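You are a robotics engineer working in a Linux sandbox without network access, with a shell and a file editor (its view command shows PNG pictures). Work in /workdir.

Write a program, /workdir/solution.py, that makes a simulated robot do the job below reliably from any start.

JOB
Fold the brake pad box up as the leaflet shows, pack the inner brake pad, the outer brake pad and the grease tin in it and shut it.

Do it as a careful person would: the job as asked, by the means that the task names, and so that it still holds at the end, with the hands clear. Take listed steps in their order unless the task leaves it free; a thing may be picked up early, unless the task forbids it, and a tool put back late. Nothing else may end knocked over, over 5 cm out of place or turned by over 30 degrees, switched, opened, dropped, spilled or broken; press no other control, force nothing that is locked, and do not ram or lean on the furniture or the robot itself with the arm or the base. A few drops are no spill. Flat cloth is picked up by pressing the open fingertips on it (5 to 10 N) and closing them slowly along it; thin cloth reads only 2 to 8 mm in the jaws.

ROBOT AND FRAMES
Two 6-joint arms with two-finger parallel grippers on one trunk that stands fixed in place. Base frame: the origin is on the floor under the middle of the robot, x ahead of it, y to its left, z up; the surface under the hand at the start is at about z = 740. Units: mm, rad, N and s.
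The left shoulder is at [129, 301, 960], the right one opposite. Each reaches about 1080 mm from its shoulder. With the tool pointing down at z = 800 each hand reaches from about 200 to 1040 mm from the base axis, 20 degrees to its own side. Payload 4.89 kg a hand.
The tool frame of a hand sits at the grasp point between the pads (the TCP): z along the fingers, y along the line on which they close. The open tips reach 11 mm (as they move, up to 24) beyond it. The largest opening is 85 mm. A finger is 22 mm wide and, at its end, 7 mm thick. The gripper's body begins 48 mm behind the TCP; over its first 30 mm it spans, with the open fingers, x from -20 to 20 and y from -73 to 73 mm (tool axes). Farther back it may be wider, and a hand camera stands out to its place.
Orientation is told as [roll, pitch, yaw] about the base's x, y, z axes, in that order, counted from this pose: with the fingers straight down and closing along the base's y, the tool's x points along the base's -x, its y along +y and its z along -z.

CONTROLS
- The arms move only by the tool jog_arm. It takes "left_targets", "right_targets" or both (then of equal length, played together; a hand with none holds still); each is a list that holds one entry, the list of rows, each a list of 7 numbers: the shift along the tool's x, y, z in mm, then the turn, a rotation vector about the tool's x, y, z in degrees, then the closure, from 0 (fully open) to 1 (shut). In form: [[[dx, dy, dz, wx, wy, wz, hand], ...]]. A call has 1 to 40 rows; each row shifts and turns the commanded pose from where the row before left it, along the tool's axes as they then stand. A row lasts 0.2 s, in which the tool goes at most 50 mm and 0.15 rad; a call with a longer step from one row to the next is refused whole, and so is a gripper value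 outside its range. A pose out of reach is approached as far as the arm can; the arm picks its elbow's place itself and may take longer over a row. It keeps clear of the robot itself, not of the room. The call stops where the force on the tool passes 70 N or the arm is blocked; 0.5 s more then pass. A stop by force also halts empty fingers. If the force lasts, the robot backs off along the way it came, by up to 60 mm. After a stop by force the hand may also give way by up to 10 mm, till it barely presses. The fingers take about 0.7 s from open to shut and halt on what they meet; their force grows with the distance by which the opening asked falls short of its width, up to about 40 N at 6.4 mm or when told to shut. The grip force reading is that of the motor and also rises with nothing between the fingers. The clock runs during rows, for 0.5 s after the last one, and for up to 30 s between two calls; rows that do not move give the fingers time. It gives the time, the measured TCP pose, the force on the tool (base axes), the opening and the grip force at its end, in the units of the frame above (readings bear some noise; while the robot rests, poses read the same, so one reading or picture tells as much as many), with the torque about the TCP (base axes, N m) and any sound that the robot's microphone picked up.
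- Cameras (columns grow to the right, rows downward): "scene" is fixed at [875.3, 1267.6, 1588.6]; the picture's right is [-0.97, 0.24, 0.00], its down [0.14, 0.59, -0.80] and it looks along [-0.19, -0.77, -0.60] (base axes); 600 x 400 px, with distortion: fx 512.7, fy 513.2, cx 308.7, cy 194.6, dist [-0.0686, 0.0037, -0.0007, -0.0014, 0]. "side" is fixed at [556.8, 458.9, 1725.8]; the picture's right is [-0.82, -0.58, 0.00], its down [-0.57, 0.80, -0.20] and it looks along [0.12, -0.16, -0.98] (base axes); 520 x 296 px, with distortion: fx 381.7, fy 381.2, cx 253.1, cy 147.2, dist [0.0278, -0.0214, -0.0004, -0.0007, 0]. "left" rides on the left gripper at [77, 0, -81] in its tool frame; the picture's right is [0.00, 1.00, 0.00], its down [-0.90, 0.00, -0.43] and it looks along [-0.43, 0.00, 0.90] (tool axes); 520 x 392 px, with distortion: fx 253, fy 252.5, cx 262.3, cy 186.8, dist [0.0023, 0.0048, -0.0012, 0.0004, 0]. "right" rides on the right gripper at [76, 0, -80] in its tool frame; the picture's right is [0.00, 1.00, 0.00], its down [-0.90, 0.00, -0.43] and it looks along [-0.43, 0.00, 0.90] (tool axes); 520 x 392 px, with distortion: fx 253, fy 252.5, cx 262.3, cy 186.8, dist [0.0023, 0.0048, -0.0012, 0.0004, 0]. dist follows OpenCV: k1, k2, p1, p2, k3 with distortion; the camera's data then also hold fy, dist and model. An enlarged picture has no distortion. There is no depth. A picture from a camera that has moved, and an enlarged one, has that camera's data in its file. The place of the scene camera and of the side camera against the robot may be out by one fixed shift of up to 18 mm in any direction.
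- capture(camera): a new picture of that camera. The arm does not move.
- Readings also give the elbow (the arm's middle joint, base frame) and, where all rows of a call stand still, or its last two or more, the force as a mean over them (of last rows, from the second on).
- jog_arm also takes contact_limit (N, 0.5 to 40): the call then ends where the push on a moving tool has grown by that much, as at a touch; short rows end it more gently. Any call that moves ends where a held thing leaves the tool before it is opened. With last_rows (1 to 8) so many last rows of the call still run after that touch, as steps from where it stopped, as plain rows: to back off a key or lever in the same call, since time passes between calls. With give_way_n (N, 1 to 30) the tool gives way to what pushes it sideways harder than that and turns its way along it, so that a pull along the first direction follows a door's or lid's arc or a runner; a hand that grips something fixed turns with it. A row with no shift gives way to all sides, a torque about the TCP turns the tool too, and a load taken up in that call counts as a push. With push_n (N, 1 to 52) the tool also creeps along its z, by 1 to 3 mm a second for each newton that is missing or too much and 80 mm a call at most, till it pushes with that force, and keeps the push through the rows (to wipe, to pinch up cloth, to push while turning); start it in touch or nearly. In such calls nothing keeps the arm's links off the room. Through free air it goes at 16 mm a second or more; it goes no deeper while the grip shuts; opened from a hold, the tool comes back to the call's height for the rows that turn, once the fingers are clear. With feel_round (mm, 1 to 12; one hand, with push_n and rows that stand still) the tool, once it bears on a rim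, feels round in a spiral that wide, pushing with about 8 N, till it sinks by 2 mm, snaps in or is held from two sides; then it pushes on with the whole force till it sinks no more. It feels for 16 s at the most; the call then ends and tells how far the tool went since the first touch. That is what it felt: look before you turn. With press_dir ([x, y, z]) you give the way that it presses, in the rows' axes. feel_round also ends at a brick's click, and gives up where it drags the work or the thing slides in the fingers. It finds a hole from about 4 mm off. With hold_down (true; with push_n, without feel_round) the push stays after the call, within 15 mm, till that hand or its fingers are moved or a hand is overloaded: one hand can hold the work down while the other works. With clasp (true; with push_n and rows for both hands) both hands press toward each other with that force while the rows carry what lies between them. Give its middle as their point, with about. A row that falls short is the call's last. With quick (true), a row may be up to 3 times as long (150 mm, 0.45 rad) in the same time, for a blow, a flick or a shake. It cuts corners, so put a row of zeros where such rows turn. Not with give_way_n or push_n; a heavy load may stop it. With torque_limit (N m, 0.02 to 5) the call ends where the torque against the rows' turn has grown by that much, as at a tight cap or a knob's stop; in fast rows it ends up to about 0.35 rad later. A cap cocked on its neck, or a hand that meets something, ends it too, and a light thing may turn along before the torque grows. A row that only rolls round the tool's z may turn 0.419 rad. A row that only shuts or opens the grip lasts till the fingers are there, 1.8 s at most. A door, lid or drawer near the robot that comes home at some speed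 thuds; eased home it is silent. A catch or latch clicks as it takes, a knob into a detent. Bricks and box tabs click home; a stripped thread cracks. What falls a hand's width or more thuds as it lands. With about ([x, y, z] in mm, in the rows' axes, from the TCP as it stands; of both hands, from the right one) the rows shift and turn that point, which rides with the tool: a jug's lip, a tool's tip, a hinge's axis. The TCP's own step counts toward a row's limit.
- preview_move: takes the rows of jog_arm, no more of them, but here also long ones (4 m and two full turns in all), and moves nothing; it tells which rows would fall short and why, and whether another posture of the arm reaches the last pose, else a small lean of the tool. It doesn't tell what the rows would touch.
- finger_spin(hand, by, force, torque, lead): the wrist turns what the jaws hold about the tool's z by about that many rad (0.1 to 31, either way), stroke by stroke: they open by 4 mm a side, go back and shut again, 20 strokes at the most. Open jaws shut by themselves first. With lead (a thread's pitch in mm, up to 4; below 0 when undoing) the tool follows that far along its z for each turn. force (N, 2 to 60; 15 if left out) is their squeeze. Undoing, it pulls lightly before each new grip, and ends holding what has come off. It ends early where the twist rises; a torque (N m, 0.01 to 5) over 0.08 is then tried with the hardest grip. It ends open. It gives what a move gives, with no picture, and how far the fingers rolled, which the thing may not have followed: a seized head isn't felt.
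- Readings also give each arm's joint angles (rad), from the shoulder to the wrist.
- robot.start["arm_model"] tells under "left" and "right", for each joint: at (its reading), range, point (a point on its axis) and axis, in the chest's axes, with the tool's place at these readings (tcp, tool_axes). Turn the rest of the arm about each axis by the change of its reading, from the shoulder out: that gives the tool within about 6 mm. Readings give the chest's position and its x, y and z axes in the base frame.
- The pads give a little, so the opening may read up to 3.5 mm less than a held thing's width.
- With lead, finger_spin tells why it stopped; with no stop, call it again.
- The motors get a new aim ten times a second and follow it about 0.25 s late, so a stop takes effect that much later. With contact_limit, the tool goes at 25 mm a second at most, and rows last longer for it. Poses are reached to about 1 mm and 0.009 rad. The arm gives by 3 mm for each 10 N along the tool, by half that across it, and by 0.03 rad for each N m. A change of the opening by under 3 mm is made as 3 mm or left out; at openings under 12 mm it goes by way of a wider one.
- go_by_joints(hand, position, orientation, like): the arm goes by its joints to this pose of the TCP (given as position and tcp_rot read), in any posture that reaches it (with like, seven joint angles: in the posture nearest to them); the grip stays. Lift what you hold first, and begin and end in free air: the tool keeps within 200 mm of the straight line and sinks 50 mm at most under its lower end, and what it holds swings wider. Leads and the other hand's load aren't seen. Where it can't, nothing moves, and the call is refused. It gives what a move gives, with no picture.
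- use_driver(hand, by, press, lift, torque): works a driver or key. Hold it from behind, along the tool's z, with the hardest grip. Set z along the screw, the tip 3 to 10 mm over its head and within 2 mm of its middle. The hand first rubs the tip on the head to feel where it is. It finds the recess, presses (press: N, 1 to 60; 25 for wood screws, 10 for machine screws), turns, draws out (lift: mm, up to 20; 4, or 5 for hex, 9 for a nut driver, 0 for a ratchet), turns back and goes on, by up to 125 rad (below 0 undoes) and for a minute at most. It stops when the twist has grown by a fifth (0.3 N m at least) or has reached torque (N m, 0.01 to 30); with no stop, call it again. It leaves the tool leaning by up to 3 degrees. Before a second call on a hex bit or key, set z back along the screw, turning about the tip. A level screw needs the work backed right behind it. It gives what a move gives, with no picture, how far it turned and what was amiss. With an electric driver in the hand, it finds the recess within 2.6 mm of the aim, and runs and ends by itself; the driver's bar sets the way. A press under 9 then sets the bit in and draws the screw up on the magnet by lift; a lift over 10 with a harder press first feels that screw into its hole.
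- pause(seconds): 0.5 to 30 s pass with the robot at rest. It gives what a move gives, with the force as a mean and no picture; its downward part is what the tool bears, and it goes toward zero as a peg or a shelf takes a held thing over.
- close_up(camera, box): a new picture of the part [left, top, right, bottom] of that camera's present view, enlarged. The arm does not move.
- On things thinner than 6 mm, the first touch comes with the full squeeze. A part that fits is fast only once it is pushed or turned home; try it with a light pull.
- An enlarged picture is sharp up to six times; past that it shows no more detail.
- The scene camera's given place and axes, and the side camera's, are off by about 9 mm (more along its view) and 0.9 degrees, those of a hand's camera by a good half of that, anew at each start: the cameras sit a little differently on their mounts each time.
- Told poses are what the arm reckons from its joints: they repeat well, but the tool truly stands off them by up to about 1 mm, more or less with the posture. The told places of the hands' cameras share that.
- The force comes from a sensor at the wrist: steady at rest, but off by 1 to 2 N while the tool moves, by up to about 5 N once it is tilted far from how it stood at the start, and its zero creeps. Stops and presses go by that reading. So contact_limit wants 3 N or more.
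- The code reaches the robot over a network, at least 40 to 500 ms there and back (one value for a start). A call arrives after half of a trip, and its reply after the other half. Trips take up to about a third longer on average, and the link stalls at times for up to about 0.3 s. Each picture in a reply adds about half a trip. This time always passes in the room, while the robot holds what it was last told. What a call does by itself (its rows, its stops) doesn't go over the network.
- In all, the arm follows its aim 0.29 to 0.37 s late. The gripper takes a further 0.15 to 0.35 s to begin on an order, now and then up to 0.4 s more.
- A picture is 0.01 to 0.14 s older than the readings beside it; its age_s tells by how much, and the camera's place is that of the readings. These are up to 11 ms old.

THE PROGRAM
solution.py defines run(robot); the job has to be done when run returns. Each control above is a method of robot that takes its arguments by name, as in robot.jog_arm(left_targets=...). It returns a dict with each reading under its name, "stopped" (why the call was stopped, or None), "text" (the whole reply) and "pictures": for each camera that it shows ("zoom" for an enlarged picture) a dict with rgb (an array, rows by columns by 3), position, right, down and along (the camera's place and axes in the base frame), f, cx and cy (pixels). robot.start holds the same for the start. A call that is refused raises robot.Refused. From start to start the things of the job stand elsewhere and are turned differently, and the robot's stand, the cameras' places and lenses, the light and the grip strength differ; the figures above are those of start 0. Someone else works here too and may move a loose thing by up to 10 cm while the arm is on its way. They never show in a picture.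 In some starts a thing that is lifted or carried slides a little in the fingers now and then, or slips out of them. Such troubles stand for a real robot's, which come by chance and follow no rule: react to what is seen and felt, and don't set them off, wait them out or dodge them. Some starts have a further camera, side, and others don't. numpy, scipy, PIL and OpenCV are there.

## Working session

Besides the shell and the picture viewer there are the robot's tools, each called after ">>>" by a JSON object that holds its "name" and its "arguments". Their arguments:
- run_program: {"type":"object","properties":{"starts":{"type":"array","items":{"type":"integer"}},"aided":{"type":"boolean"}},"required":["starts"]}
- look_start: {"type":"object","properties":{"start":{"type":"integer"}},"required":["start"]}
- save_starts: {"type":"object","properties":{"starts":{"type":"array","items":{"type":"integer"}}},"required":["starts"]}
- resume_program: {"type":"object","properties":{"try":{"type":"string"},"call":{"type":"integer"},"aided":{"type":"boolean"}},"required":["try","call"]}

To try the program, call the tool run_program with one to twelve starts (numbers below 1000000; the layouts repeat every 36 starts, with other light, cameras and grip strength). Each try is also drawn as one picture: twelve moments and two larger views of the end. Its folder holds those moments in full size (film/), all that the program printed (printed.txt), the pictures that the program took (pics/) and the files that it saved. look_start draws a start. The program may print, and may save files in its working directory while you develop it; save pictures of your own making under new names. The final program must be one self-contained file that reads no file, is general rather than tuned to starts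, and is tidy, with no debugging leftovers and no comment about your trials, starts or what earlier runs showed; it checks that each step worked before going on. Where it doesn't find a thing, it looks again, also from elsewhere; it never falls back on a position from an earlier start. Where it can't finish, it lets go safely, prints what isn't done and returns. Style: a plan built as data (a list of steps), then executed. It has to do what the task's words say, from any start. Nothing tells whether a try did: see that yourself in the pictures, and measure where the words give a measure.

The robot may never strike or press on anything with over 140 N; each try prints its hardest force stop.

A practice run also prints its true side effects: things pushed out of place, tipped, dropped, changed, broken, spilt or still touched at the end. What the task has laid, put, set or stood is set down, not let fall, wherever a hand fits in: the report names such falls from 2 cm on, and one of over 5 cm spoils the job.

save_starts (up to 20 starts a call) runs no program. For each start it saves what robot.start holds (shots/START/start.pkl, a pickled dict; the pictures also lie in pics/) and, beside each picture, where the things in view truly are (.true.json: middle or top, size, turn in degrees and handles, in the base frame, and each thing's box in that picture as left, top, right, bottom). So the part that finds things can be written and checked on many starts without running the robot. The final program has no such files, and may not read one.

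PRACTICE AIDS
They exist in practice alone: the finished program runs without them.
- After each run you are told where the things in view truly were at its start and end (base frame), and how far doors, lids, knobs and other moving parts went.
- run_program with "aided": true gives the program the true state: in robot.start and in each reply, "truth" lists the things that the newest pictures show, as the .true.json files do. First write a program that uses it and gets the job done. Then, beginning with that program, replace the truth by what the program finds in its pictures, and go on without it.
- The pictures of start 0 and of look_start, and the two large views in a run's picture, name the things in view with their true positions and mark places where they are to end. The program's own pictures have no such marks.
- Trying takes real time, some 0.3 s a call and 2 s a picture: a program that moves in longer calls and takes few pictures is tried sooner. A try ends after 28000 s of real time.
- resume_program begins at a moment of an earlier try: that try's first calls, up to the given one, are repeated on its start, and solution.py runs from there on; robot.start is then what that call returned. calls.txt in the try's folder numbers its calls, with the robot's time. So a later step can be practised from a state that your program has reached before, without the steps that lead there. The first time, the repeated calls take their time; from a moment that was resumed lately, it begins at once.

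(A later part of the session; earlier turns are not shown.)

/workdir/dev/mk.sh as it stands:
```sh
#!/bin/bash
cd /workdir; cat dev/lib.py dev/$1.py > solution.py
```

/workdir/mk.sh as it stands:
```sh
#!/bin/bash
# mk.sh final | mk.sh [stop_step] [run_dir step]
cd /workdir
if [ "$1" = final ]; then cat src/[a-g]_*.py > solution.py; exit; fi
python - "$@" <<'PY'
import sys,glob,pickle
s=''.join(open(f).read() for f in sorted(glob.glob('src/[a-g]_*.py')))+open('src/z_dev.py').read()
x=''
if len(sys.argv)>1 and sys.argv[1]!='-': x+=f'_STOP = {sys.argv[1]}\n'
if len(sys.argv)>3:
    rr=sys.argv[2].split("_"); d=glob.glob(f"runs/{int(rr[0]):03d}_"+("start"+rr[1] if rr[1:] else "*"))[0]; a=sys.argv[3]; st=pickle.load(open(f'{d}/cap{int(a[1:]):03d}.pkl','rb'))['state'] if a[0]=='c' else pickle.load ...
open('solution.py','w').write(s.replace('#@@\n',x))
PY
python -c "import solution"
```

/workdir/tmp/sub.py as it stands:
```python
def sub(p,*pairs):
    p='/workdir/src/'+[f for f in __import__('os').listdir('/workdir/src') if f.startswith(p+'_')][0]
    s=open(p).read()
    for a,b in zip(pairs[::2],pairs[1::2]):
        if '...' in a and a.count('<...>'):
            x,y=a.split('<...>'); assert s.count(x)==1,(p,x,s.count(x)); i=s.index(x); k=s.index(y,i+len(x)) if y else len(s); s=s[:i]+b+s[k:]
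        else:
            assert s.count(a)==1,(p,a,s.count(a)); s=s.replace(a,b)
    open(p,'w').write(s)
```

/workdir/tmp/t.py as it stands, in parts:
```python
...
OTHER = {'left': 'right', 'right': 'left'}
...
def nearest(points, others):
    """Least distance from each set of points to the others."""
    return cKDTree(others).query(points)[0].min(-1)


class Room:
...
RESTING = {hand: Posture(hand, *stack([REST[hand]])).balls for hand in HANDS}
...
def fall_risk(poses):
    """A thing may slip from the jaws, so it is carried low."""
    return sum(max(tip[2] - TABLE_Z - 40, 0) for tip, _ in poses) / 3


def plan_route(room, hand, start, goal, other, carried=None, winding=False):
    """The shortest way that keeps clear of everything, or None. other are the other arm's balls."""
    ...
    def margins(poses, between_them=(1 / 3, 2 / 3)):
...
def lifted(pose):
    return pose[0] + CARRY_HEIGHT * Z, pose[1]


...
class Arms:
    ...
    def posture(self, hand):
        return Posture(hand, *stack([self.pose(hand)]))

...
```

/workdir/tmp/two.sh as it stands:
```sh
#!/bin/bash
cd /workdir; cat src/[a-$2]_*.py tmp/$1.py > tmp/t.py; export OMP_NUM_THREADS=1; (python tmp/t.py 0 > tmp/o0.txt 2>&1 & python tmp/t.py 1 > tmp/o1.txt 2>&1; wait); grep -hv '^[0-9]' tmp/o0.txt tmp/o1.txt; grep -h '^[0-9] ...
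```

```bash
cd /workdir/tmp; python - <<'EOF'
from sub import sub
sub('e', '''def plan_route(room, hand, start, goal, other, carried=None, winding=False):
    """The shortest way that keeps clear of everything, or None. other are the other arm's balls."""
    card = room.card(6)
''','''def plan_route(room, hand, start, goal, other, carried=None, winding=False):
    """(effort, poses) for the easiest way that keeps clear of everything; poses is None if there is none.

    other are the other arm's balls. A carried thing is given a wide berth, of which a part can be spared in need.
    """
    card, leeway = room.card(6), (0, 16, 0, 10, 0) if carried else 0
''',
'''        if (spare < np.minimum((ends[..., None] + away / 10).min(1), 2) - 2).any():
            return np.inf
        return (np.maximum(20 - spare.min(0), 0) ** 2).sum() / 40
    ends = margins([start, goal], ())
    if ends[2, 1] < -8:
        return None
''','''        lack = (np.minimum((ends[..., None] + away / 10).min(1), 2) - 2 - spare).max(1).clip(0)
        return np.inf if (lack > leeway).any() else (np.maximum(20 - spare.min(0), 0) ** 2).sum() / 40 + 60 * lack.sum()
    ends, best = margins([start, goal], ()), (np.inf, None)
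    if ends[2, 1] < -8:
        return best
''',
'''    best = (np.inf, None)
    for effort, poses in sorted(ways''','''    for effort, poses in sorted(ways''',
'''key=lambda way: way[0])
    return best[1]


def side_step''','''key=lambda way: way[0])
    return best


def side_step''',
'''            poses = plan_route(room, hand, lifted(grasp), lifted(goal), RESTING[OTHER[hand]][0], name)
            if poses:
                best = max(best, (worth - fall_risk(poses) / 8, (hand, grasp, goal, *more)), key=lambda way: way[0])
''','''            effort = plan_route(room, hand, lifted(grasp), lifted(goal), RESTING[OTHER[hand]][0], name)[0]
            best = max(best, (worth - effort / 8, (hand, grasp, goal, *more)), key=lambda way: way[0])
''',
'''    for slack, wanted in ((0, 18), (12, 8)):
        passable = (shift for shift in shifts
''','''    for slack, wanted, apart in ((0, 18, 75), (0, 18, 0), (12, 8, 0)):
        passable = (shift for shift in shifts[nearest(balls + shifts[:, None], standing) > apart]
''')
sub('g','''            return plan_route(self.room, hand, start, goal, arms.posture(other).balls[0], self.held.get(hand), winding)
''','''            return plan_route(self.room, hand, start, goal, arms.posture(other).balls[0], self.held.get(hand), winding)[1]
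''','''REST[mover], other)
                         or side''','''REST[mover], other)[1]
                         or side''')
EOF
cd /workdir; cat src/[a-g]_*.py tmp/dry.py > tmp/t.py; time python tmp/t.py 0 3 8 35
```

```text
3 boxl:34/0 at [696.  14.] 339 m21 padl:95/0 ^70/26 padl:81/0 ^84/12 ^30/2 | 962s 283c 46p cpu 24
8 g>l153 ^29/4 boxl:136/0 boxlr:0/54 at [523. 245.] 183 m18 ^30/6 ^30/9 ^77/12 | 935s 299c 45p cpu 37
35 o>l91 ^29/3 g>l291 ^29/8 boxl:140/0 at [554. 186.] 308 m24 padl:60/0 ^30/12 ^30/12 ^30/4 | 955s 303c 48p cpu 25
real	1m27.275s
user	1m22.713s
sys	0m4.364s
```

```bash
cd /workdir; ./mk.sh; nproc; (tmp/two.sh dry g > tmp/dry.out 2>&1 &)
```

```text
2
```

>>> {"name": "run_program", "arguments": {"starts": [35,33,27,31,3,8,26,0], "aided": true}}

```text
start 35: the program ran to its end; ended at 1338 s after 521 calls; force stops 0; side effects: none; picture: runs/082_start35/film.png
truly, at the start (base frame, mm): brake pad box middle [614.0, 292.0, 741.0], turned -52.0 degrees; inner brake pad middle [1013.0, 371.0, 749.0], turned -110.0 degrees; brake pad box inside top [616.0, 293.0, 743.0], turned -52.0 degrees; outer brake pad middle [565.0, 5.0, 749.0], turned 127.0 degrees; grease tin middle [712.0, 121.0, 749.0], turned 111.0 degrees; brake pad box left back ear middle [621.0, 439.0, 741.0], turned to 0.0 degrees (shut 90.0, open 0.0); brake pad box left side middle [545.0, 381.0, 741.0], turned to 0.0 degrees (shut 90.0, open 0.0); box leaflet middle [893.0, 50.0, 873.0], turned -134.0 degrees; brake pad box right front ear middle [606.0, 142.0, 741.0], turned to -0.0 degrees (shut 90.0, open 0.0); brake pad box left lid wing middle [701.0, 489.0, 741.0], turned to 0.0 degrees (shut 90.0, open 0.0); brake pad box back wall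 middle [690.0, 350.0, 741.0], turned to -0.0 degrees (shut 90.0, open 0.0); brake pad box lid middle [762.0, 406.0, 741.0], turned to 0.0 degrees (shut 90.0, open 0.0); brake pad box left front ear middle [468.0, 321.0, 741.0], turned to -0.0 degrees (shut 90.0, open 0.0); brake pad box right side middle [684.0, 202.0, 741.0], turned to 0.0 degrees (shut 90.0, open 0.0); brake pad box front wall middle [539.0, 233.0, 741.0], turned to -0.0 degrees (shut 90.0, open 0.0); brake pad box wall top middle [519.0, 218.0, 741.0], turned to -0.0 degrees (shut 90.0, open 0.0)
truly, at the end (base frame, mm): brake pad box middle [541.0, 201.0, 741.0], turned -53.0 degrees; inner brake pad middle [513.0, 240.0, 752.0], turned -144.0 degrees; brake pad box inside top [542.0, 202.0, 743.0], turned -53.0 degrees; outer brake pad middle [568.0, 161.0, 752.0], turned 37.0 degrees; grease tin middle [541.0, 203.0, 752.0], turned 118.0 degrees; brake pad box left side middle [486.0, 274.0, 763.0], turned to 91.3 degrees (shut 90.0, open 0.0); brake pad box left lid wing middle [493.0, 272.0, 765.0], turned to 94.7 degrees (shut 90.0, open 0.0); brake pad box left back ear middle [557.0, 297.0, 762.0], turned to 89.4 degrees (shut 90.0, open 0.0); brake pad box left front ear middle [446.0, 209.0, 762.0], turned to 89.6 degrees (shut 90.0, open 0.0); brake pad box lid middle [546.0, 205.0, 782.0], turned to 95.2 degrees (shut 90.0, open 0.0); brake pad box wall top middle [484.0, 158.0, 785.0], turned to 87.8 degrees (shut 90.0, open 0.0)
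truly, parts that move: brake pad box left back ear turns from 90 (shut) to 0 (open) degrees: 0 at the start, -78.9 to 159.4 on the way, 89.4 at the end; brake pad box left side turns from 90 (shut) to 0 (open) degrees: 0 at the start, 0 to 161.1 on the way, 91.3 at the end; brake pad box right front ear turns from 90 (shut) to 0 (open) degrees: -0 at the start, -78.9 to 156 on the way, 89.6 at the end; brake pad box left lid wing turns from 90 (shut) to 0 (open) degrees: 0 at the start, 0 to 172 on the way, 94.7 at the end; brake pad box back wall turns from 90 (shut) to 0 (open) degrees: -0 at the start, -0.3 to 90.6 on the way, 87.2 at the end; brake pad box lid turns from 90 (shut) to 0 (open) degrees: 0 at the start, -0.2 to 95.2 on the way, 95.2 at the end; brake pad box left front ear turns from 90 (shut) to 0 (open) degrees: -0 at the start, -78.9 to 158.4 on the way, 89.6 at the end; brake pad box right side turns from 90 (shut) to 0 (open) degrees: 0 at the start, 0 to 161.1 on the way, 90.7 at the end
pack the inner brake pad: stopped in row 11 (left hand): the held thing left the tool; the commanded pose is now the measured one
pack the inner brake pad: stopped in row 2 (left hand): the held thing left the tool; the commanded pose is now the measured one
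The box is folded, packed and shut.

start 33: the program ran to its end; ended at 1341 s after 481 calls; force stops 0; side effects: none; picture: runs/082_start33/film.png
truly, at the start (base frame, mm): brake pad box middle [690.0, 229.0, 741.0], turned 125.0 degrees; inner brake pad middle [1073.0, 364.0, 749.0], turned 99.0 degrees; brake pad box inside top [689.0, 228.0, 743.0], turned 125.0 degrees; outer brake pad middle [893.0, 172.0, 749.0], turned 74.0 degrees; grease tin middle [773.0, 57.0, 749.0], turned 12.0 degrees; brake pad box left lid wing middle [594.0, 37.0, 741.0], turned to 0.0 degrees (shut 90.0, open 0.0); brake pad box lid flap middle [467.0, 74.0, 741.0], turned to 0.0 degrees (shut 90.0, open 0.0); brake pad box right side middle [625.0, 322.0, 741.0], turned to 0.0 degrees (shut 90.0, open 0.0); brake pad box right front ear middle [706.0, 378.0, 741.0], turned to -0.0 degrees (shut 90.0, open 0.0); brake pad box left back ear middle [677.0, 82.0, 741.0], turned to 0.0 degrees (shut 90.0, open 0.0); brake pad box lid middle [537.0, 123.0, 741.0], turned to 0.0 degrees (shut 90.0, open 0.0); brake pad box right back ear middle [547.0, 268.0, 741.0], turned to 0.0 degrees (shut 90.0, open 0.0); brake pad box back wall middle [611.0, 175.0, 741.0], turned to -0.0 degrees (shut 90.0, open 0.0); brake pad box right lid wing middle [476.0, 206.0, 741.0], turned to 0.0 degrees (shut 90.0, open 0.0); brake pad box left side middle [755.0, 137.0, 741.0], turned to 0.0 degrees (shut 90.0, open 0.0); brake pad box front wall middle [769.0, 284.0, 741.0], turned to -0.0 degrees (shut 90.0, open 0.0)
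truly, at the end (base frame, mm): brake pad box middle [645.0, 193.0, 741.0], turned 171.0 degrees; inner brake pad middle [693.0, 185.0, 752.0], turned 82.0 degrees; brake pad box inside top [644.0, 192.0, 743.0], turned 171.0 degrees; outer brake pad middle [596.0, 197.0, 752.0], turned 82.0 degrees; grease tin middle [643.0, 191.0, 752.0], turned 4.0 degrees; brake pad box right front ear middle [592.0, 273.0, 762.0], turned to 89.6 degrees (shut 90.0, open 0.0)
truly, parts that move: brake pad box left lid wing turns from 90 (shut) to 0 (open) degrees: 0 at the start, 0 to 172 on the way, 94.2 at the end; brake pad box lid flap turns from 90 (shut) to 0 (open) degrees: 0 at the start, 0 to 95.6 on the way, 85.7 at the end; brake pad box right side turns from 90 (shut) to 0 (open) degrees: 0 at the start, 0 to 160.9 on the way, 91.6 at the end; brake pad box right front ear turns from 90 (shut) to 0 (open) degrees: -0 at the start, -78.9 to 158.7 on the way, 89.6 at the end; brake pad box left back ear turns from 90 (shut) to 0 (open) degrees: 0 at the start, -78.9 to 155.3 on the way, 89.4 at the end; brake pad box lid turns from 90 (shut) to 0 (open) degrees: 0 at the start, -0.2 to 93.7 on the way, 93.7 at the end; brake pad box right back ear turns from 90 (shut) to 0 (open) degrees: 0 at the start, -78.9 to 156.9 on the way, 89.4 at the end; brake pad box back wall turns from 90 (shut) to 0 (open) degrees: -0 at the start, -0.3 to 90.6 on the way, 87.1 at the end
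The box is folded, packed and shut.

start 27: the program ran to its end; ended at 1387 s after 511 calls; force stops 0; side effects: none; picture: runs/082_start27/film.png
truly, at the start (base frame, mm): brake pad box middle [755.0, -44.0, 741.0], turned 86.0 degrees; inner brake pad middle [983.0, -278.0, 749.0], turned -15.0 degrees; brake pad box inside top [753.0, -44.0, 743.0], turned 86.0 degrees; outer brake pad middle [766.0, -277.0, 749.0], turned -176.0 degrees; grease tin middle [515.0, -255.0, 749.0], turned 160.0 degrees; brake pad box right lid wing middle [573.0, 71.0, 741.0], turned to 0.0 degrees (shut 90.0, open 0.0); brake pad box right back ear middle [667.0, 75.0, 741.0], turned to 0.0 degrees (shut 90.0, open 0.0); brake pad box lid middle [569.0, -32.0, 741.0], turned to 0.0 degrees (shut 90.0, open 0.0); brake pad box back wall middle [660.0, -38.0, 741.0], turned to -0.0 degrees (shut 90.0, open 0.0); brake pad box lid flap middle [483.0, -27.0, 741.0], turned to 0.0 degrees (shut 90.0, open 0.0); brake pad box right side middle [762.0, 69.0, 741.0], turned to 0.0 degrees (shut 90.0, open 0.0); brake pad box left lid wing middle [560.0, -135.0, 741.0], turned to 0.0 degrees (shut 90.0, open 0.0); brake pad box left back ear middle [653.0, -150.0, 741.0], turned to 0.0 degrees (shut 90.0, open 0.0); brake pad box right front ear middle [860.0, 63.0, 741.0], turned to -0.0 degrees (shut 90.0, open 0.0); box leaflet middle [811.0, -445.0, 873.0], turned 177.0 degrees; brake pad box front wall middle [851.0, -50.0, 741.0], turned to -0.0 degrees (shut 90.0, open 0.0)
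truly, at the end (base frame, mm): brake pad box middle [664.0, -67.0, 741.0], turned 112.0 degrees; inner brake pad middle [678.0, -115.0, 752.0], turned 22.0 degrees; brake pad box inside top [662.0, -68.0, 743.0], turned 112.0 degrees; outer brake pad middle [643.0, -25.0, 752.0], turned -158.0 degrees; grease tin middle [661.0, -70.0, 752.0], turned 152.0 degrees
truly, parts that move: brake pad box right lid wing turns from 90 (shut) to 0 (open) degrees: 0 at the start, 0 to 172 on the way, 92.3 at the end; brake pad box right back ear turns from 90 (shut) to 0 (open) degrees: 0 at the start, -78.9 to 156.8 on the way, 89.4 at the end; brake pad box lid turns from 90 (shut) to 0 (open) degrees: 0 at the start, -0.2 to 93.8 on the way, 93.8 at the end; brake pad box back wall turns from 90 (shut) to 0 (open) degrees: -0 at the start, -0.3 to 90.6 on the way, 87.1 at the end; brake pad box lid flap turns from 90 (shut) to 0 (open) degrees: 0 at the start, 0 to 95.3 on the way, 85.7 at the end; brake pad box right side turns from 90 (shut) to 0 (open) degrees: 0 at the start, 0 to 161 on the way, 91.5 at the end; brake pad box left lid wing turns from 90 (shut) to 0 (open) degrees: 0 at the start, 0 to 172 on the way, 94.3 at the end; brake pad box left back ear turns from 90 (shut) to 0 (open) degrees: 0 at the start, -78.9 to 157 on the way, 89.4 at the end
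The box is folded, packed and shut.

start 31: the program ran to its end; ended at 1393 s after 521 calls; force stops 0; side effects: none; picture: runs/082_start31/film.png
truly, at the start (base frame, mm): brake pad box middle [713.0, -162.0, 741.0], turned 93.0 degrees; inner brake pad middle [959.0, -322.0, 749.0], turned 149.0 degrees; brake pad box inside top [712.0, -162.0, 743.0], turned 93.0 degrees; outer brake pad middle [774.0, -347.0, 749.0], turned 143.0 degrees; grease tin middle [534.0, -348.0, 749.0], turned -119.0 degrees; brake pad box right back ear middle [612.0, -54.0, 741.0], turned to 0.0 degrees (shut 90.0, open 0.0); brake pad box right lid wing middle [519.0, -69.0, 741.0], turned to 0.0 degrees (shut 90.0, open 0.0); brake pad box right side middle [707.0, -49.0, 741.0], turned to 0.0 degrees (shut 90.0, open 0.0); brake pad box lid middle [527.0, -172.0, 741.0], turned to 0.0 degrees (shut 90.0, open 0.0); brake pad box back wall middle [618.0, -167.0, 741.0], turned to -0.0 degrees (shut 90.0, open 0.0); brake pad box lid flap middle [442.0, -177.0, 741.0], turned to 0.0 degrees (shut 90.0, open 0.0); box leaflet middle [727.0, -534.0, 873.0], turned 180.0 degrees; brake pad box left lid wing middle [530.0, -275.0, 741.0], turned to 0.0 degrees (shut 90.0, open 0.0); brake pad box right front ear middle [805.0, -44.0, 741.0], turned to -0.0 degrees (shut 90.0, open 0.0); brake pad box left back ear middle [624.0, -280.0, 741.0], turned to 0.0 degrees (shut 90.0, open 0.0); brake pad box front wall middle [809.0, -157.0, 741.0], turned to -0.0 degrees (shut 90.0, open 0.0)
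truly, at the end (base frame, mm): brake pad box middle [612.0, -112.0, 741.0], turned 107.0 degrees; inner brake pad middle [624.0, -158.0, 752.0], turned -161.0 degrees; brake pad box inside top [610.0, -113.0, 743.0], turned 107.0 degrees; outer brake pad middle [593.0, -68.0, 752.0], turned -163.0 degrees; grease tin middle [608.0, -112.0, 752.0], turned -132.0 degrees; brake pad box left back ear middle [564.0, -197.0, 762.0], turned to 89.4 degrees (shut 90.0, open 0.0); brake pad box back wall middle [540.0, -135.0, 763.0], turned to 87.2 degrees (shut 90.0, open 0.0)
truly, parts that move: brake pad box right back ear turns from 90 (shut) to 0 (open) degrees: 0 at the start, -78.9 to 157.5 on the way, 89.4 at the end; brake pad box right lid wing turns from 90 (shut) to 0 (open) degrees: 0 at the start, 0 to 172 on the way, 94.7 at the end; brake pad box right side turns from 90 (shut) to 0 (open) degrees: 0 at the start, 0 to 161 on the way, 91 at the end; brake pad box lid turns from 90 (shut) to 0 (open) degrees: 0 at the start, -0.3 to 95 on the way, 95 at the end; brake pad box back wall turns from 90 (shut) to 0 (open) degrees: -0 at the start, -0.3 to 90.6 on the way, 87.2 at the end; brake pad box lid flap turns from 90 (shut) to 0 (open) degrees: 0 at the start, 0 to 94.9 on the way, 84.5 at the end; brake pad box left lid wing turns from 90 (shut) to 0 (open) degrees: 0 at the start, 0 to 172 on the way, 93.5 at the end; brake pad box right front ear turns from 90 (shut) to 0 (open) degrees: -0 at the start, -78.9 to 157.5 on the way, 89.6 at the end
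The box is folded, packed and shut.

start 3: the program ran to its end; ended at 1261 s after 479 calls; force stops 0; side effects: none; picture: runs/082_start3/film.png
truly, at the start (base frame, mm): brake pad box middle [717.0, 27.0, 741.0], turned -20.0 degrees; inner brake pad middle [1055.0, 321.0, 749.0], turned 82.0 degrees; brake pad box inside top [718.0, 29.0, 743.0], turned -20.0 degrees; outer brake pad middle [957.0, 83.0, 749.0], turned -155.0 degrees; grease tin middle [804.0, -213.0, 749.0], turned 82.0 degrees; brake pad box left lid wing middle [685.0, 240.0, 741.0], turned to 0.0 degrees (shut 90.0, open 0.0); brake pad box left back ear middle [644.0, 156.0, 741.0], turned to 0.0 degrees (shut 90.0, open 0.0); brake pad box lid middle [781.0, 202.0, 741.0], turned to 0.0 degrees (shut 90.0, open 0.0); brake pad box lid flap middle [811.0, 283.0, 741.0], turned to 0.0 degrees (shut 90.0, open 0.0); brake pad box back wall middle [750.0, 117.0, 741.0], turned to -0.0 degrees (shut 90.0, open 0.0); brake pad box inner wall middle [667.0, -109.0, 741.0], turned to 0.0 degrees (shut 90.0, open 0.0); brake pad box left side middle [611.0, 66.0, 741.0], turned to 0.0 degrees (shut 90.0, open 0.0); brake pad box wall top middle [675.0, -86.0, 741.0], turned to -0.0 degrees (shut 90.0, open 0.0); brake pad box right front ear middle [789.0, -104.0, 741.0], turned to -0.0 degrees (shut 90.0, open 0.0); brake pad box front wall middle [684.0, -63.0, 741.0], turned to -0.0 degrees (shut 90.0, open 0.0); brake pad box right lid wing middle [879.0, 169.0, 741.0], turned to 0.0 degrees (shut 90.0, open 0.0)
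truly, at the end (base frame, mm): brake pad box middle [703.0, 1.0, 741.0], turned -21.0 degrees; inner brake pad middle [657.0, 22.0, 752.0], turned 68.0 degrees; brake pad box inside top [704.0, 3.0, 743.0], turned -21.0 degrees; outer brake pad middle [749.0, -16.0, 752.0], turned -111.0 degrees; grease tin middle [704.0, 4.0, 752.0], turned 91.0 degrees
truly, parts that move: brake pad box left lid wing turns from 90 (shut) to 0 (open) degrees: 0 at the start, 0 to 172 on the way, 94 at the end; brake pad box left back ear turns from 90 (shut) to 0 (open) degrees: 0 at the start, -78.9 to 157 on the way, 89.4 at the end; brake pad box lid turns from 90 (shut) to 0 (open) degrees: 0 at the start, -0.2 to 93.3 on the way, 93.3 at the end; brake pad box lid flap turns from 90 (shut) to 0 (open) degrees: 0 at the start, 0 to 95.8 on the way, 86.2 at the end; brake pad box back wall turns from 90 (shut) to 0 (open) degrees: -0 at the start, -0.3 to 90.6 on the way, 87.1 at the end; brake pad box inner wall turns from 90 (shut) to 0 (open) degrees: 0 at the start, 0 to 101 on the way, 91.1 at the end; brake pad box left side turns from 90 (shut) to 0 (open) degrees: 0 at the start, 0 to 160.9 on the way, 91.4 at the end; brake pad box wall top turns from 90 (shut) to 0 (open) degrees: -0 at the start, -0 to 98.9 on the way, 88 at the end
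pack the inner brake pad: the left hand came down at the wrong height
The box is folded, packed and shut.

start 8: the program ran to its end; ended at 1280 s after 483 calls; force stops 0; side effects: none; picture: runs/082_start8/film.png
truly, at the start (base frame, mm): brake pad box middle [616.0, 322.0, 741.0], turned 137.0 degrees; inner brake pad middle [919.0, 344.0, 749.0], turned 117.0 degrees; brake pad box inside top [615.0, 321.0, 743.0], turned 137.0 degrees; outer brake pad middle [790.0, 199.0, 749.0], turned -151.0 degrees; grease tin middle [640.0, 67.0, 749.0], turned -125.0 degrees; brake pad box right front ear middle [600.0, 470.0, 741.0], turned to -0.0 degrees (shut 90.0, open 0.0); brake pad box right side middle [533.0, 399.0, 741.0], turned to 0.0 degrees (shut 90.0, open 0.0); brake pad box front wall middle [682.0, 392.0, 741.0], turned to -0.0 degrees (shut 90.0, open 0.0); brake pad box wall top middle [698.0, 410.0, 741.0], turned to -0.0 degrees (shut 90.0, open 0.0); brake pad box inner wall middle [715.0, 428.0, 741.0], turned to 0.0 degrees (shut 90.0, open 0.0); brake pad box right back ear middle [469.0, 329.0, 741.0], turned to 0.0 degrees (shut 90.0, open 0.0); brake pad box left lid wing middle [564.0, 113.0, 741.0], turned to 0.0 degrees (shut 90.0, open 0.0); brake pad box lid flap middle [432.0, 122.0, 741.0], turned to 0.0 degrees (shut 90.0, open 0.0); brake pad box back wall middle [551.0, 252.0, 741.0], turned to -0.0 degrees (shut 90.0, open 0.0); brake pad box left front ear middle [766.0, 317.0, 741.0], turned to -0.0 degrees (shut 90.0, open 0.0); brake pad box left back ear middle [635.0, 175.0, 741.0], turned to 0.0 degrees (shut 90.0, open 0.0)
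truly, at the end (base frame, mm): brake pad box middle [545.0, 231.0, 741.0], turned -178.0 degrees; inner brake pad middle [593.0, 232.0, 752.0], turned 92.0 degrees; brake pad box inside top [545.0, 229.0, 743.0], turned -178.0 degrees; outer brake pad middle [494.0, 230.0, 752.0], turned -87.0 degrees; grease tin middle [542.0, 230.0, 752.0], turned -123.0 degrees; brake pad box right front ear middle [478.0, 300.0, 763.0], turned to 89.6 degrees (shut 90.0, open 0.0); brake pad box wall top middle [542.0, 302.0, 785.0], turned to 89.0 degrees (shut 90.0, open 0.0); brake pad box front wall middle [542.0, 306.0, 763.0], turned to 89.3 degrees (shut 90.0, open 0.0); brake pad box inner wall middle [542.0, 298.0, 764.0], turned to 90.1 degrees (shut 90.0, open 0.0); brake pad box lid flap middle [543.0, 294.0, 762.0], turned to 84.8 degrees (shut 90.0, open 0.0); brake pad box right side middle [454.0, 228.0, 763.0], turned to 90.7 degrees (shut 90.0, open 0.0); brake pad box right lid wing middle [459.0, 223.0, 766.0], turned to 94.2 degrees (shut 90.0, open 0.0); brake pad box lid middle [545.0, 224.0, 782.0], turned to 94.8 degrees (shut 90.0, open 0.0); brake pad box left front ear middle [607.0, 304.0, 763.0], turned to 89.5 degrees (shut 90.0, open 0.0)
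truly, parts that move: brake pad box right front ear turns from 90 (shut) to 0 (open) degrees: -0 at the start, -78.6 to 156.2 on the way, 89.6 at the end; brake pad box right side turns from 90 (shut) to 0 (open) degrees: 0 at the start, 0 to 160.7 on the way, 90.7 at the end; brake pad box front wall turns from 90 (shut) to 0 (open) degrees: -0 at the start, -0.1 to 90.6 on the way, 89.3 at the end; brake pad box wall top turns from 90 (shut) to 0 (open) degrees: -0 at the start, -0 to 98.6 on the way, 89 at the end; brake pad box inner wall turns from 90 (shut) to 0 (open) degrees: 0 at the start, -0.1 to 100 on the way, 90.1 at the end; brake pad box right back ear turns from 90 (shut) to 0 (open) degrees: 0 at the start, -78.5 to 158.9 on the way, 89.4 at the end; brake pad box left lid wing turns from 90 (shut) to 0 (open) degrees: 0 at the start, 0 to 172 on the way, 93.7 at the end; brake pad box lid flap turns from 90 (shut) to 0 (open) degrees: 0 at the start, 0 to 95.5 on the way, 84.8 at the end
The box is folded, packed and shut.

start 26: the program ran to its end; ended at 1050 s after 404 calls; force stops 0; side effects: none; picture: runs/082_start26/film.png
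truly, at the start (base frame, mm): brake pad box middle [746.0, 282.0, 741.0], turned 99.0 degrees; inner brake pad middle [1027.0, 551.0, 749.0], turned 131.0 degrees; brake pad box inside top [744.0, 281.0, 743.0], turned 99.0 degrees; outer brake pad middle [829.0, 107.0, 749.0], turned 28.0 degrees; grease tin middle [680.0, 33.0, 749.0], turned 133.0 degrees; brake pad box right back ear middle [634.0, 378.0, 741.0], turned to 0.0 degrees (shut 90.0, open 0.0); brake pad box right side middle [728.0, 393.0, 741.0], turned to 0.0 degrees (shut 90.0, open 0.0); brake pad box right lid wing middle [543.0, 353.0, 741.0], turned to 0.0 degrees (shut 90.0, open 0.0); brake pad box left lid wing middle [576.0, 149.0, 741.0], turned to 0.0 degrees (shut 90.0, open 0.0); brake pad box right front ear middle [824.0, 409.0, 741.0], turned to -0.0 degrees (shut 90.0, open 0.0); brake pad box back wall middle [652.0, 266.0, 741.0], turned to -0.0 degrees (shut 90.0, open 0.0); brake pad box left back ear middle [670.0, 155.0, 741.0], turned to 0.0 degrees (shut 90.0, open 0.0); brake pad box lid middle [562.0, 252.0, 741.0], turned to 0.0 degrees (shut 90.0, open 0.0); brake pad box lid flap middle [477.0, 238.0, 741.0], turned to 0.0 degrees (shut 90.0, open 0.0); brake pad box front wall middle [841.0, 297.0, 741.0], turned to -0.0 degrees (shut 90.0, open 0.0); brake pad box left side middle [764.0, 170.0, 741.0], turned to 0.0 degrees (shut 90.0, open 0.0)
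truly, at the end (base frame, mm): brake pad box middle [655.0, 160.0, 741.0], turned 96.0 degrees; inner brake pad middle [1027.0, 551.0, 749.0], turned 131.0 degrees; brake pad box inside top [654.0, 160.0, 743.0], turned 96.0 degrees; outer brake pad middle [710.0, -58.0, 749.0], turned 28.0 degrees; grease tin middle [590.0, -44.0, 749.0], turned 134.0 degrees; brake pad box lid flap middle [465.0, 141.0, 889.0], turned to 50.6 degrees (shut 90.0, open 0.0); brake pad box lid middle [503.0, 144.0, 818.0], turned to 22.9 degrees (shut 90.0, open 0.0); brake pad box right lid wing middle [505.0, 231.0, 830.0], turned to 92.9 degrees (shut 90.0, open 0.0); brake pad box left lid wing middle [523.0, 61.0, 830.0], turned to 95.9 degrees (shut 90.0, open 0.0); brake pad box back wall middle [563.0, 150.0, 752.0], turned to 29.8 degrees (shut 90.0, open 0.0); brake pad box right back ear middle [577.0, 219.0, 762.0], turned to 87.3 degrees (shut 90.0, open 0.0); brake pad box left back ear middle [591.0, 86.0, 762.0], turned to 88.0 degrees (shut 90.0, open 0.0); brake pad box right side middle [646.0, 250.0, 763.0], turned to 91.5 degrees (shut 90.0, open 0.0); brake pad box left side middle [665.0, 69.0, 763.0], turned to 90.9 degrees (shut 90.0, open 0.0); brake pad box wall top middle [726.0, 167.0, 785.0], turned to 90.2 degrees (shut 90.0, open 0.0); brake pad box inner wall middle [722.0, 167.0, 763.0], turned to 88.9 degrees (shut 90.0, open 0.0)
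truly, parts that move: brake pad box right back ear turns from 90 (shut) to 0 (open) degrees: 0 at the start, -78.9 to 156.6 on the way, 87.3 at the end; brake pad box right side turns from 90 (shut) to 0 (open) degrees: 0 at the start, 0 to 161 on the way, 91.5 at the end; brake pad box right lid wing turns from 90 (shut) to 0 (open) degrees: 0 at the start, 0 to 172 on the way, 92.9 at the end; brake pad box left lid wing turns from 90 (shut) to 0 (open) degrees: 0 at the start, 0 to 172 on the way, 95.9 at the end; brake pad box right front ear turns from 90 (shut) to 0 (open) degrees: -0 at the start, -78.9 to 156.1 on the way, 89.6 at the end; brake pad box back wall turns from 90 (shut) to 0 (open) degrees: -0 at the start, -0.3 to 62.1 on the way, 29.8 at the end; brake pad box left back ear turns from 90 (shut) to 0 (open) degrees: 0 at the start, -78.9 to 157.8 on the way, 88 at the end; brake pad box lid turns from 90 (shut) to 0 (open) degrees: 0 at the start, -0.2 to 48.6 on the way, 22.9 at the end
.choose(Shutter(), 10)),
                                                       ~~~~~~~~~~^^^^^^^^^^^^^^^
  File "solution.py", line 1808, in choose
    self.make_room()
    ~~~~~~~~~~~~~~^^
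  File "solution.py", line 1696, in make_room
    self.slide_box(*((slid[:8], False) if shift > 30 or not turn else (turned, True)))
    ~~~~~~~~~~~~~~^^^^^^^^^^^^^^^^^^^^^^^^^^^^^^^^^^^^^^^^^^^^^^^^^^^^^^^^^^^^^^^^^^^^
  File "solution.py", line 1707, in slide_box
    self.slide(box_presses(room, drawn, turning, self.packed), drawn, 30 if self.packed else 15)
               ~~~~~~~~~~~^^^^^^^^^^^^^^^^^^^^^^^^^^^^^^^^^^^
  File "solution.py", line 1156, in box_presses
    for x, y in [(60, 45)] + [(112, 92)] * (room.angles[SIDE_NAME[s] + 'side'] < 5)]
                             ~~~~~~~~~~~~^~~~~~~~~~~~~~~~~~~~~~~~~~~~~~~~~~~~~~~~~~
TypeError: can't multiply sequence by non-int of type 'numpy.bool'

start 0: the program ran to its end; ended at 1175 s after 413 calls; force stops 0; side effects: none; picture: runs/082_start0/film.png
truly, at the start (base frame, mm): brake pad box middle [580.0, 357.0, 741.0], turned 125.0 degrees; inner brake pad middle [867.0, 470.0, 749.0], turned -142.0 degrees; brake pad box inside top [579.0, 356.0, 743.0], turned 125.0 degrees; outer brake pad middle [796.0, 250.0, 749.0], turned 107.0 degrees; grease tin middle [669.0, 193.0, 749.0], turned 86.0 degrees; brake pad box right side middle [515.0, 449.0, 741.0], turned to 0.0 degrees (shut 90.0, open 0.0); brake pad box right front ear middle [595.0, 505.0, 741.0], turned to -0.0 degrees (shut 90.0, open 0.0); brake pad box right back ear middle [438.0, 395.0, 741.0], turned to 0.0 degrees (shut 90.0, open 0.0); brake pad box front wall middle [659.0, 412.0, 741.0], turned to -0.0 degrees (shut 90.0, open 0.0); brake pad box wall top middle [679.0, 426.0, 741.0], turned to -0.0 degrees (shut 90.0, open 0.0); brake pad box inner wall middle [699.0, 440.0, 741.0], turned to 0.0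 degrees (shut 90.0, open 0.0); brake pad box left lid wing middle [485.0, 164.0, 741.0], turned to 0.0 degrees (shut 90.0, open 0.0); brake pad box back wall middle [502.0, 302.0, 741.0], turned to -0.0 degrees (shut 90.0, open 0.0); brake pad box left back ear middle [567.0, 210.0, 741.0], turned to 0.0 degrees (shut 90.0, open 0.0); brake pad box right lid wing middle [366.0, 333.0, 741.0], turned to 0.0 degrees (shut 90.0, open 0.0); brake pad box lid middle [428.0, 250.0, 741.0], turned to 0.0 degrees (shut 90.0, open 0.0)
truly, at the end (base frame, mm): brake pad box middle [568.0, 100.0, 741.0], turned 102.0 degrees; inner brake pad middle [867.0, 470.0, 749.0], turned -142.0 degrees; brake pad box inside top [566.0, 100.0, 743.0], turned 102.0 degrees; outer brake pad middle [865.0, 343.0, 749.0], turned 107.0 degrees; grease tin middle [688.0, -127.0, 749.0], turned 86.0 degrees; brake pad box lid flap middle [362.0, 57.0, 874.0], turned to 49.6 degrees (shut 90.0, open 0.0); brake pad box left lid wing middle [436.0, -15.0, 822.0], turned to 94.3 degrees (shut 90.0, open 0.0); brake pad box lid middle [409.0, 67.0, 808.0], turned to 18.6 degrees (shut 90.0, open 0.0); brake pad box left side middle [587.0, 11.0, 763.0], turned to 91.4 degrees (shut 90.0, open 0.0); brake pad box left back ear middle [512.0, 21.0, 762.0], turned to 89.3 degrees (shut 90.0, open 0.0); brake pad box wall top middle [637.0, 115.0, 785.0], turned to 89.2 degrees (shut 90.0, open 0.0); brake pad box right lid wing middle [400.0, 153.0, 822.0], turned to 93.9 degrees (shut 90.0, open 0.0); brake pad box left front ear middle [650.0, 53.0, 762.0], turned to 89.6 degrees (shut 90.0, open 0.0); brake pad box inner wall middle [633.0, 114.0, 763.0], turned to 89.8 degrees (shut 90.0,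 open 0.0); brake pad box back wall middle [476.0, 81.0, 751.0], turned to 25.6 degrees (shut 90.0, open 0.0); brake pad box front wall middle [640.0, 116.0, 763.0], turned to 89.3 degrees (shut 90.0, open 0.0)
truly, parts that move: brake pad box right side turns from 90 (shut) to 0 (open) degrees: 0 at the start, 0 to 161 on the way, 91.6 at the end; brake pad box right front ear turns from 90 (shut) to 0 (open) degrees: -0 at the start, -78.9 to 155.4 on the way, 89.6 at the end; brake pad box right back ear turns from 90 (shut) to 0 (open) degrees: 0 at the start, -78.9 to 157.1 on the way, 89.3 at the end; brake pad box front wall turns from 90 (shut) to 0 (open) degrees: -0 at the start, -0.1 to 90.6 on the way, 89.3 at the end; brake pad box wall top turns from 90 (shut) to 0 (open) degrees: -0 at the start, -0 to 99 on the way, 89.2 at the end; brake pad box inner wall turns from 90 (shut) to 0 (open) degrees: 0 at the start, 0 to 99.5 on the way, 89.8 at the end; brake pad box left lid wing turns from 90 (shut) to 0 (open) degrees: 0 at the start, 0 to 172 on the way, 94.3 at the end; brake pad box back wall turns from 90 (shut) to 0 (open) degrees: -0 at the start, -0.3 to 64.6 on the way, 25.6 at the end
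.choose(Shutter(), 10)),
                                                       ~~~~~~~~~~^^^^^^^^^^^^^^^
  File "solution.py", line 1808, in choose
    self.make_room()
    ~~~~~~~~~~~~~~^^
  File "solution.py", line 1696, in make_room
    self.slide_box(*((slid[:8], False) if shift > 30 or not turn else (turned, True)))
    ~~~~~~~~~~~~~~^^^^^^^^^^^^^^^^^^^^^^^^^^^^^^^^^^^^^^^^^^^^^^^^^^^^^^^^^^^^^^^^^^^^
  File "solution.py", line 1707, in slide_box
    self.slide(box_presses(room, drawn, turning, self.packed), drawn, 30 if self.packed else 15)
               ~~~~~~~~~~~^^^^^^^^^^^^^^^^^^^^^^^^^^^^^^^^^^^
  File "solution.py", line 1156, in box_presses
    for x, y in [(60, 45)] + [(112, 92)] * (room.angles[SIDE_NAME[s] + 'side'] < 5)]
                             ~~~~~~~~~~~~^~~~~~~~~~~~~~~~~~~~~~~~~~~~~~~~~~~~~~~~~~
TypeError: can't multiply sequence by non-int of type 'numpy.bool'
```

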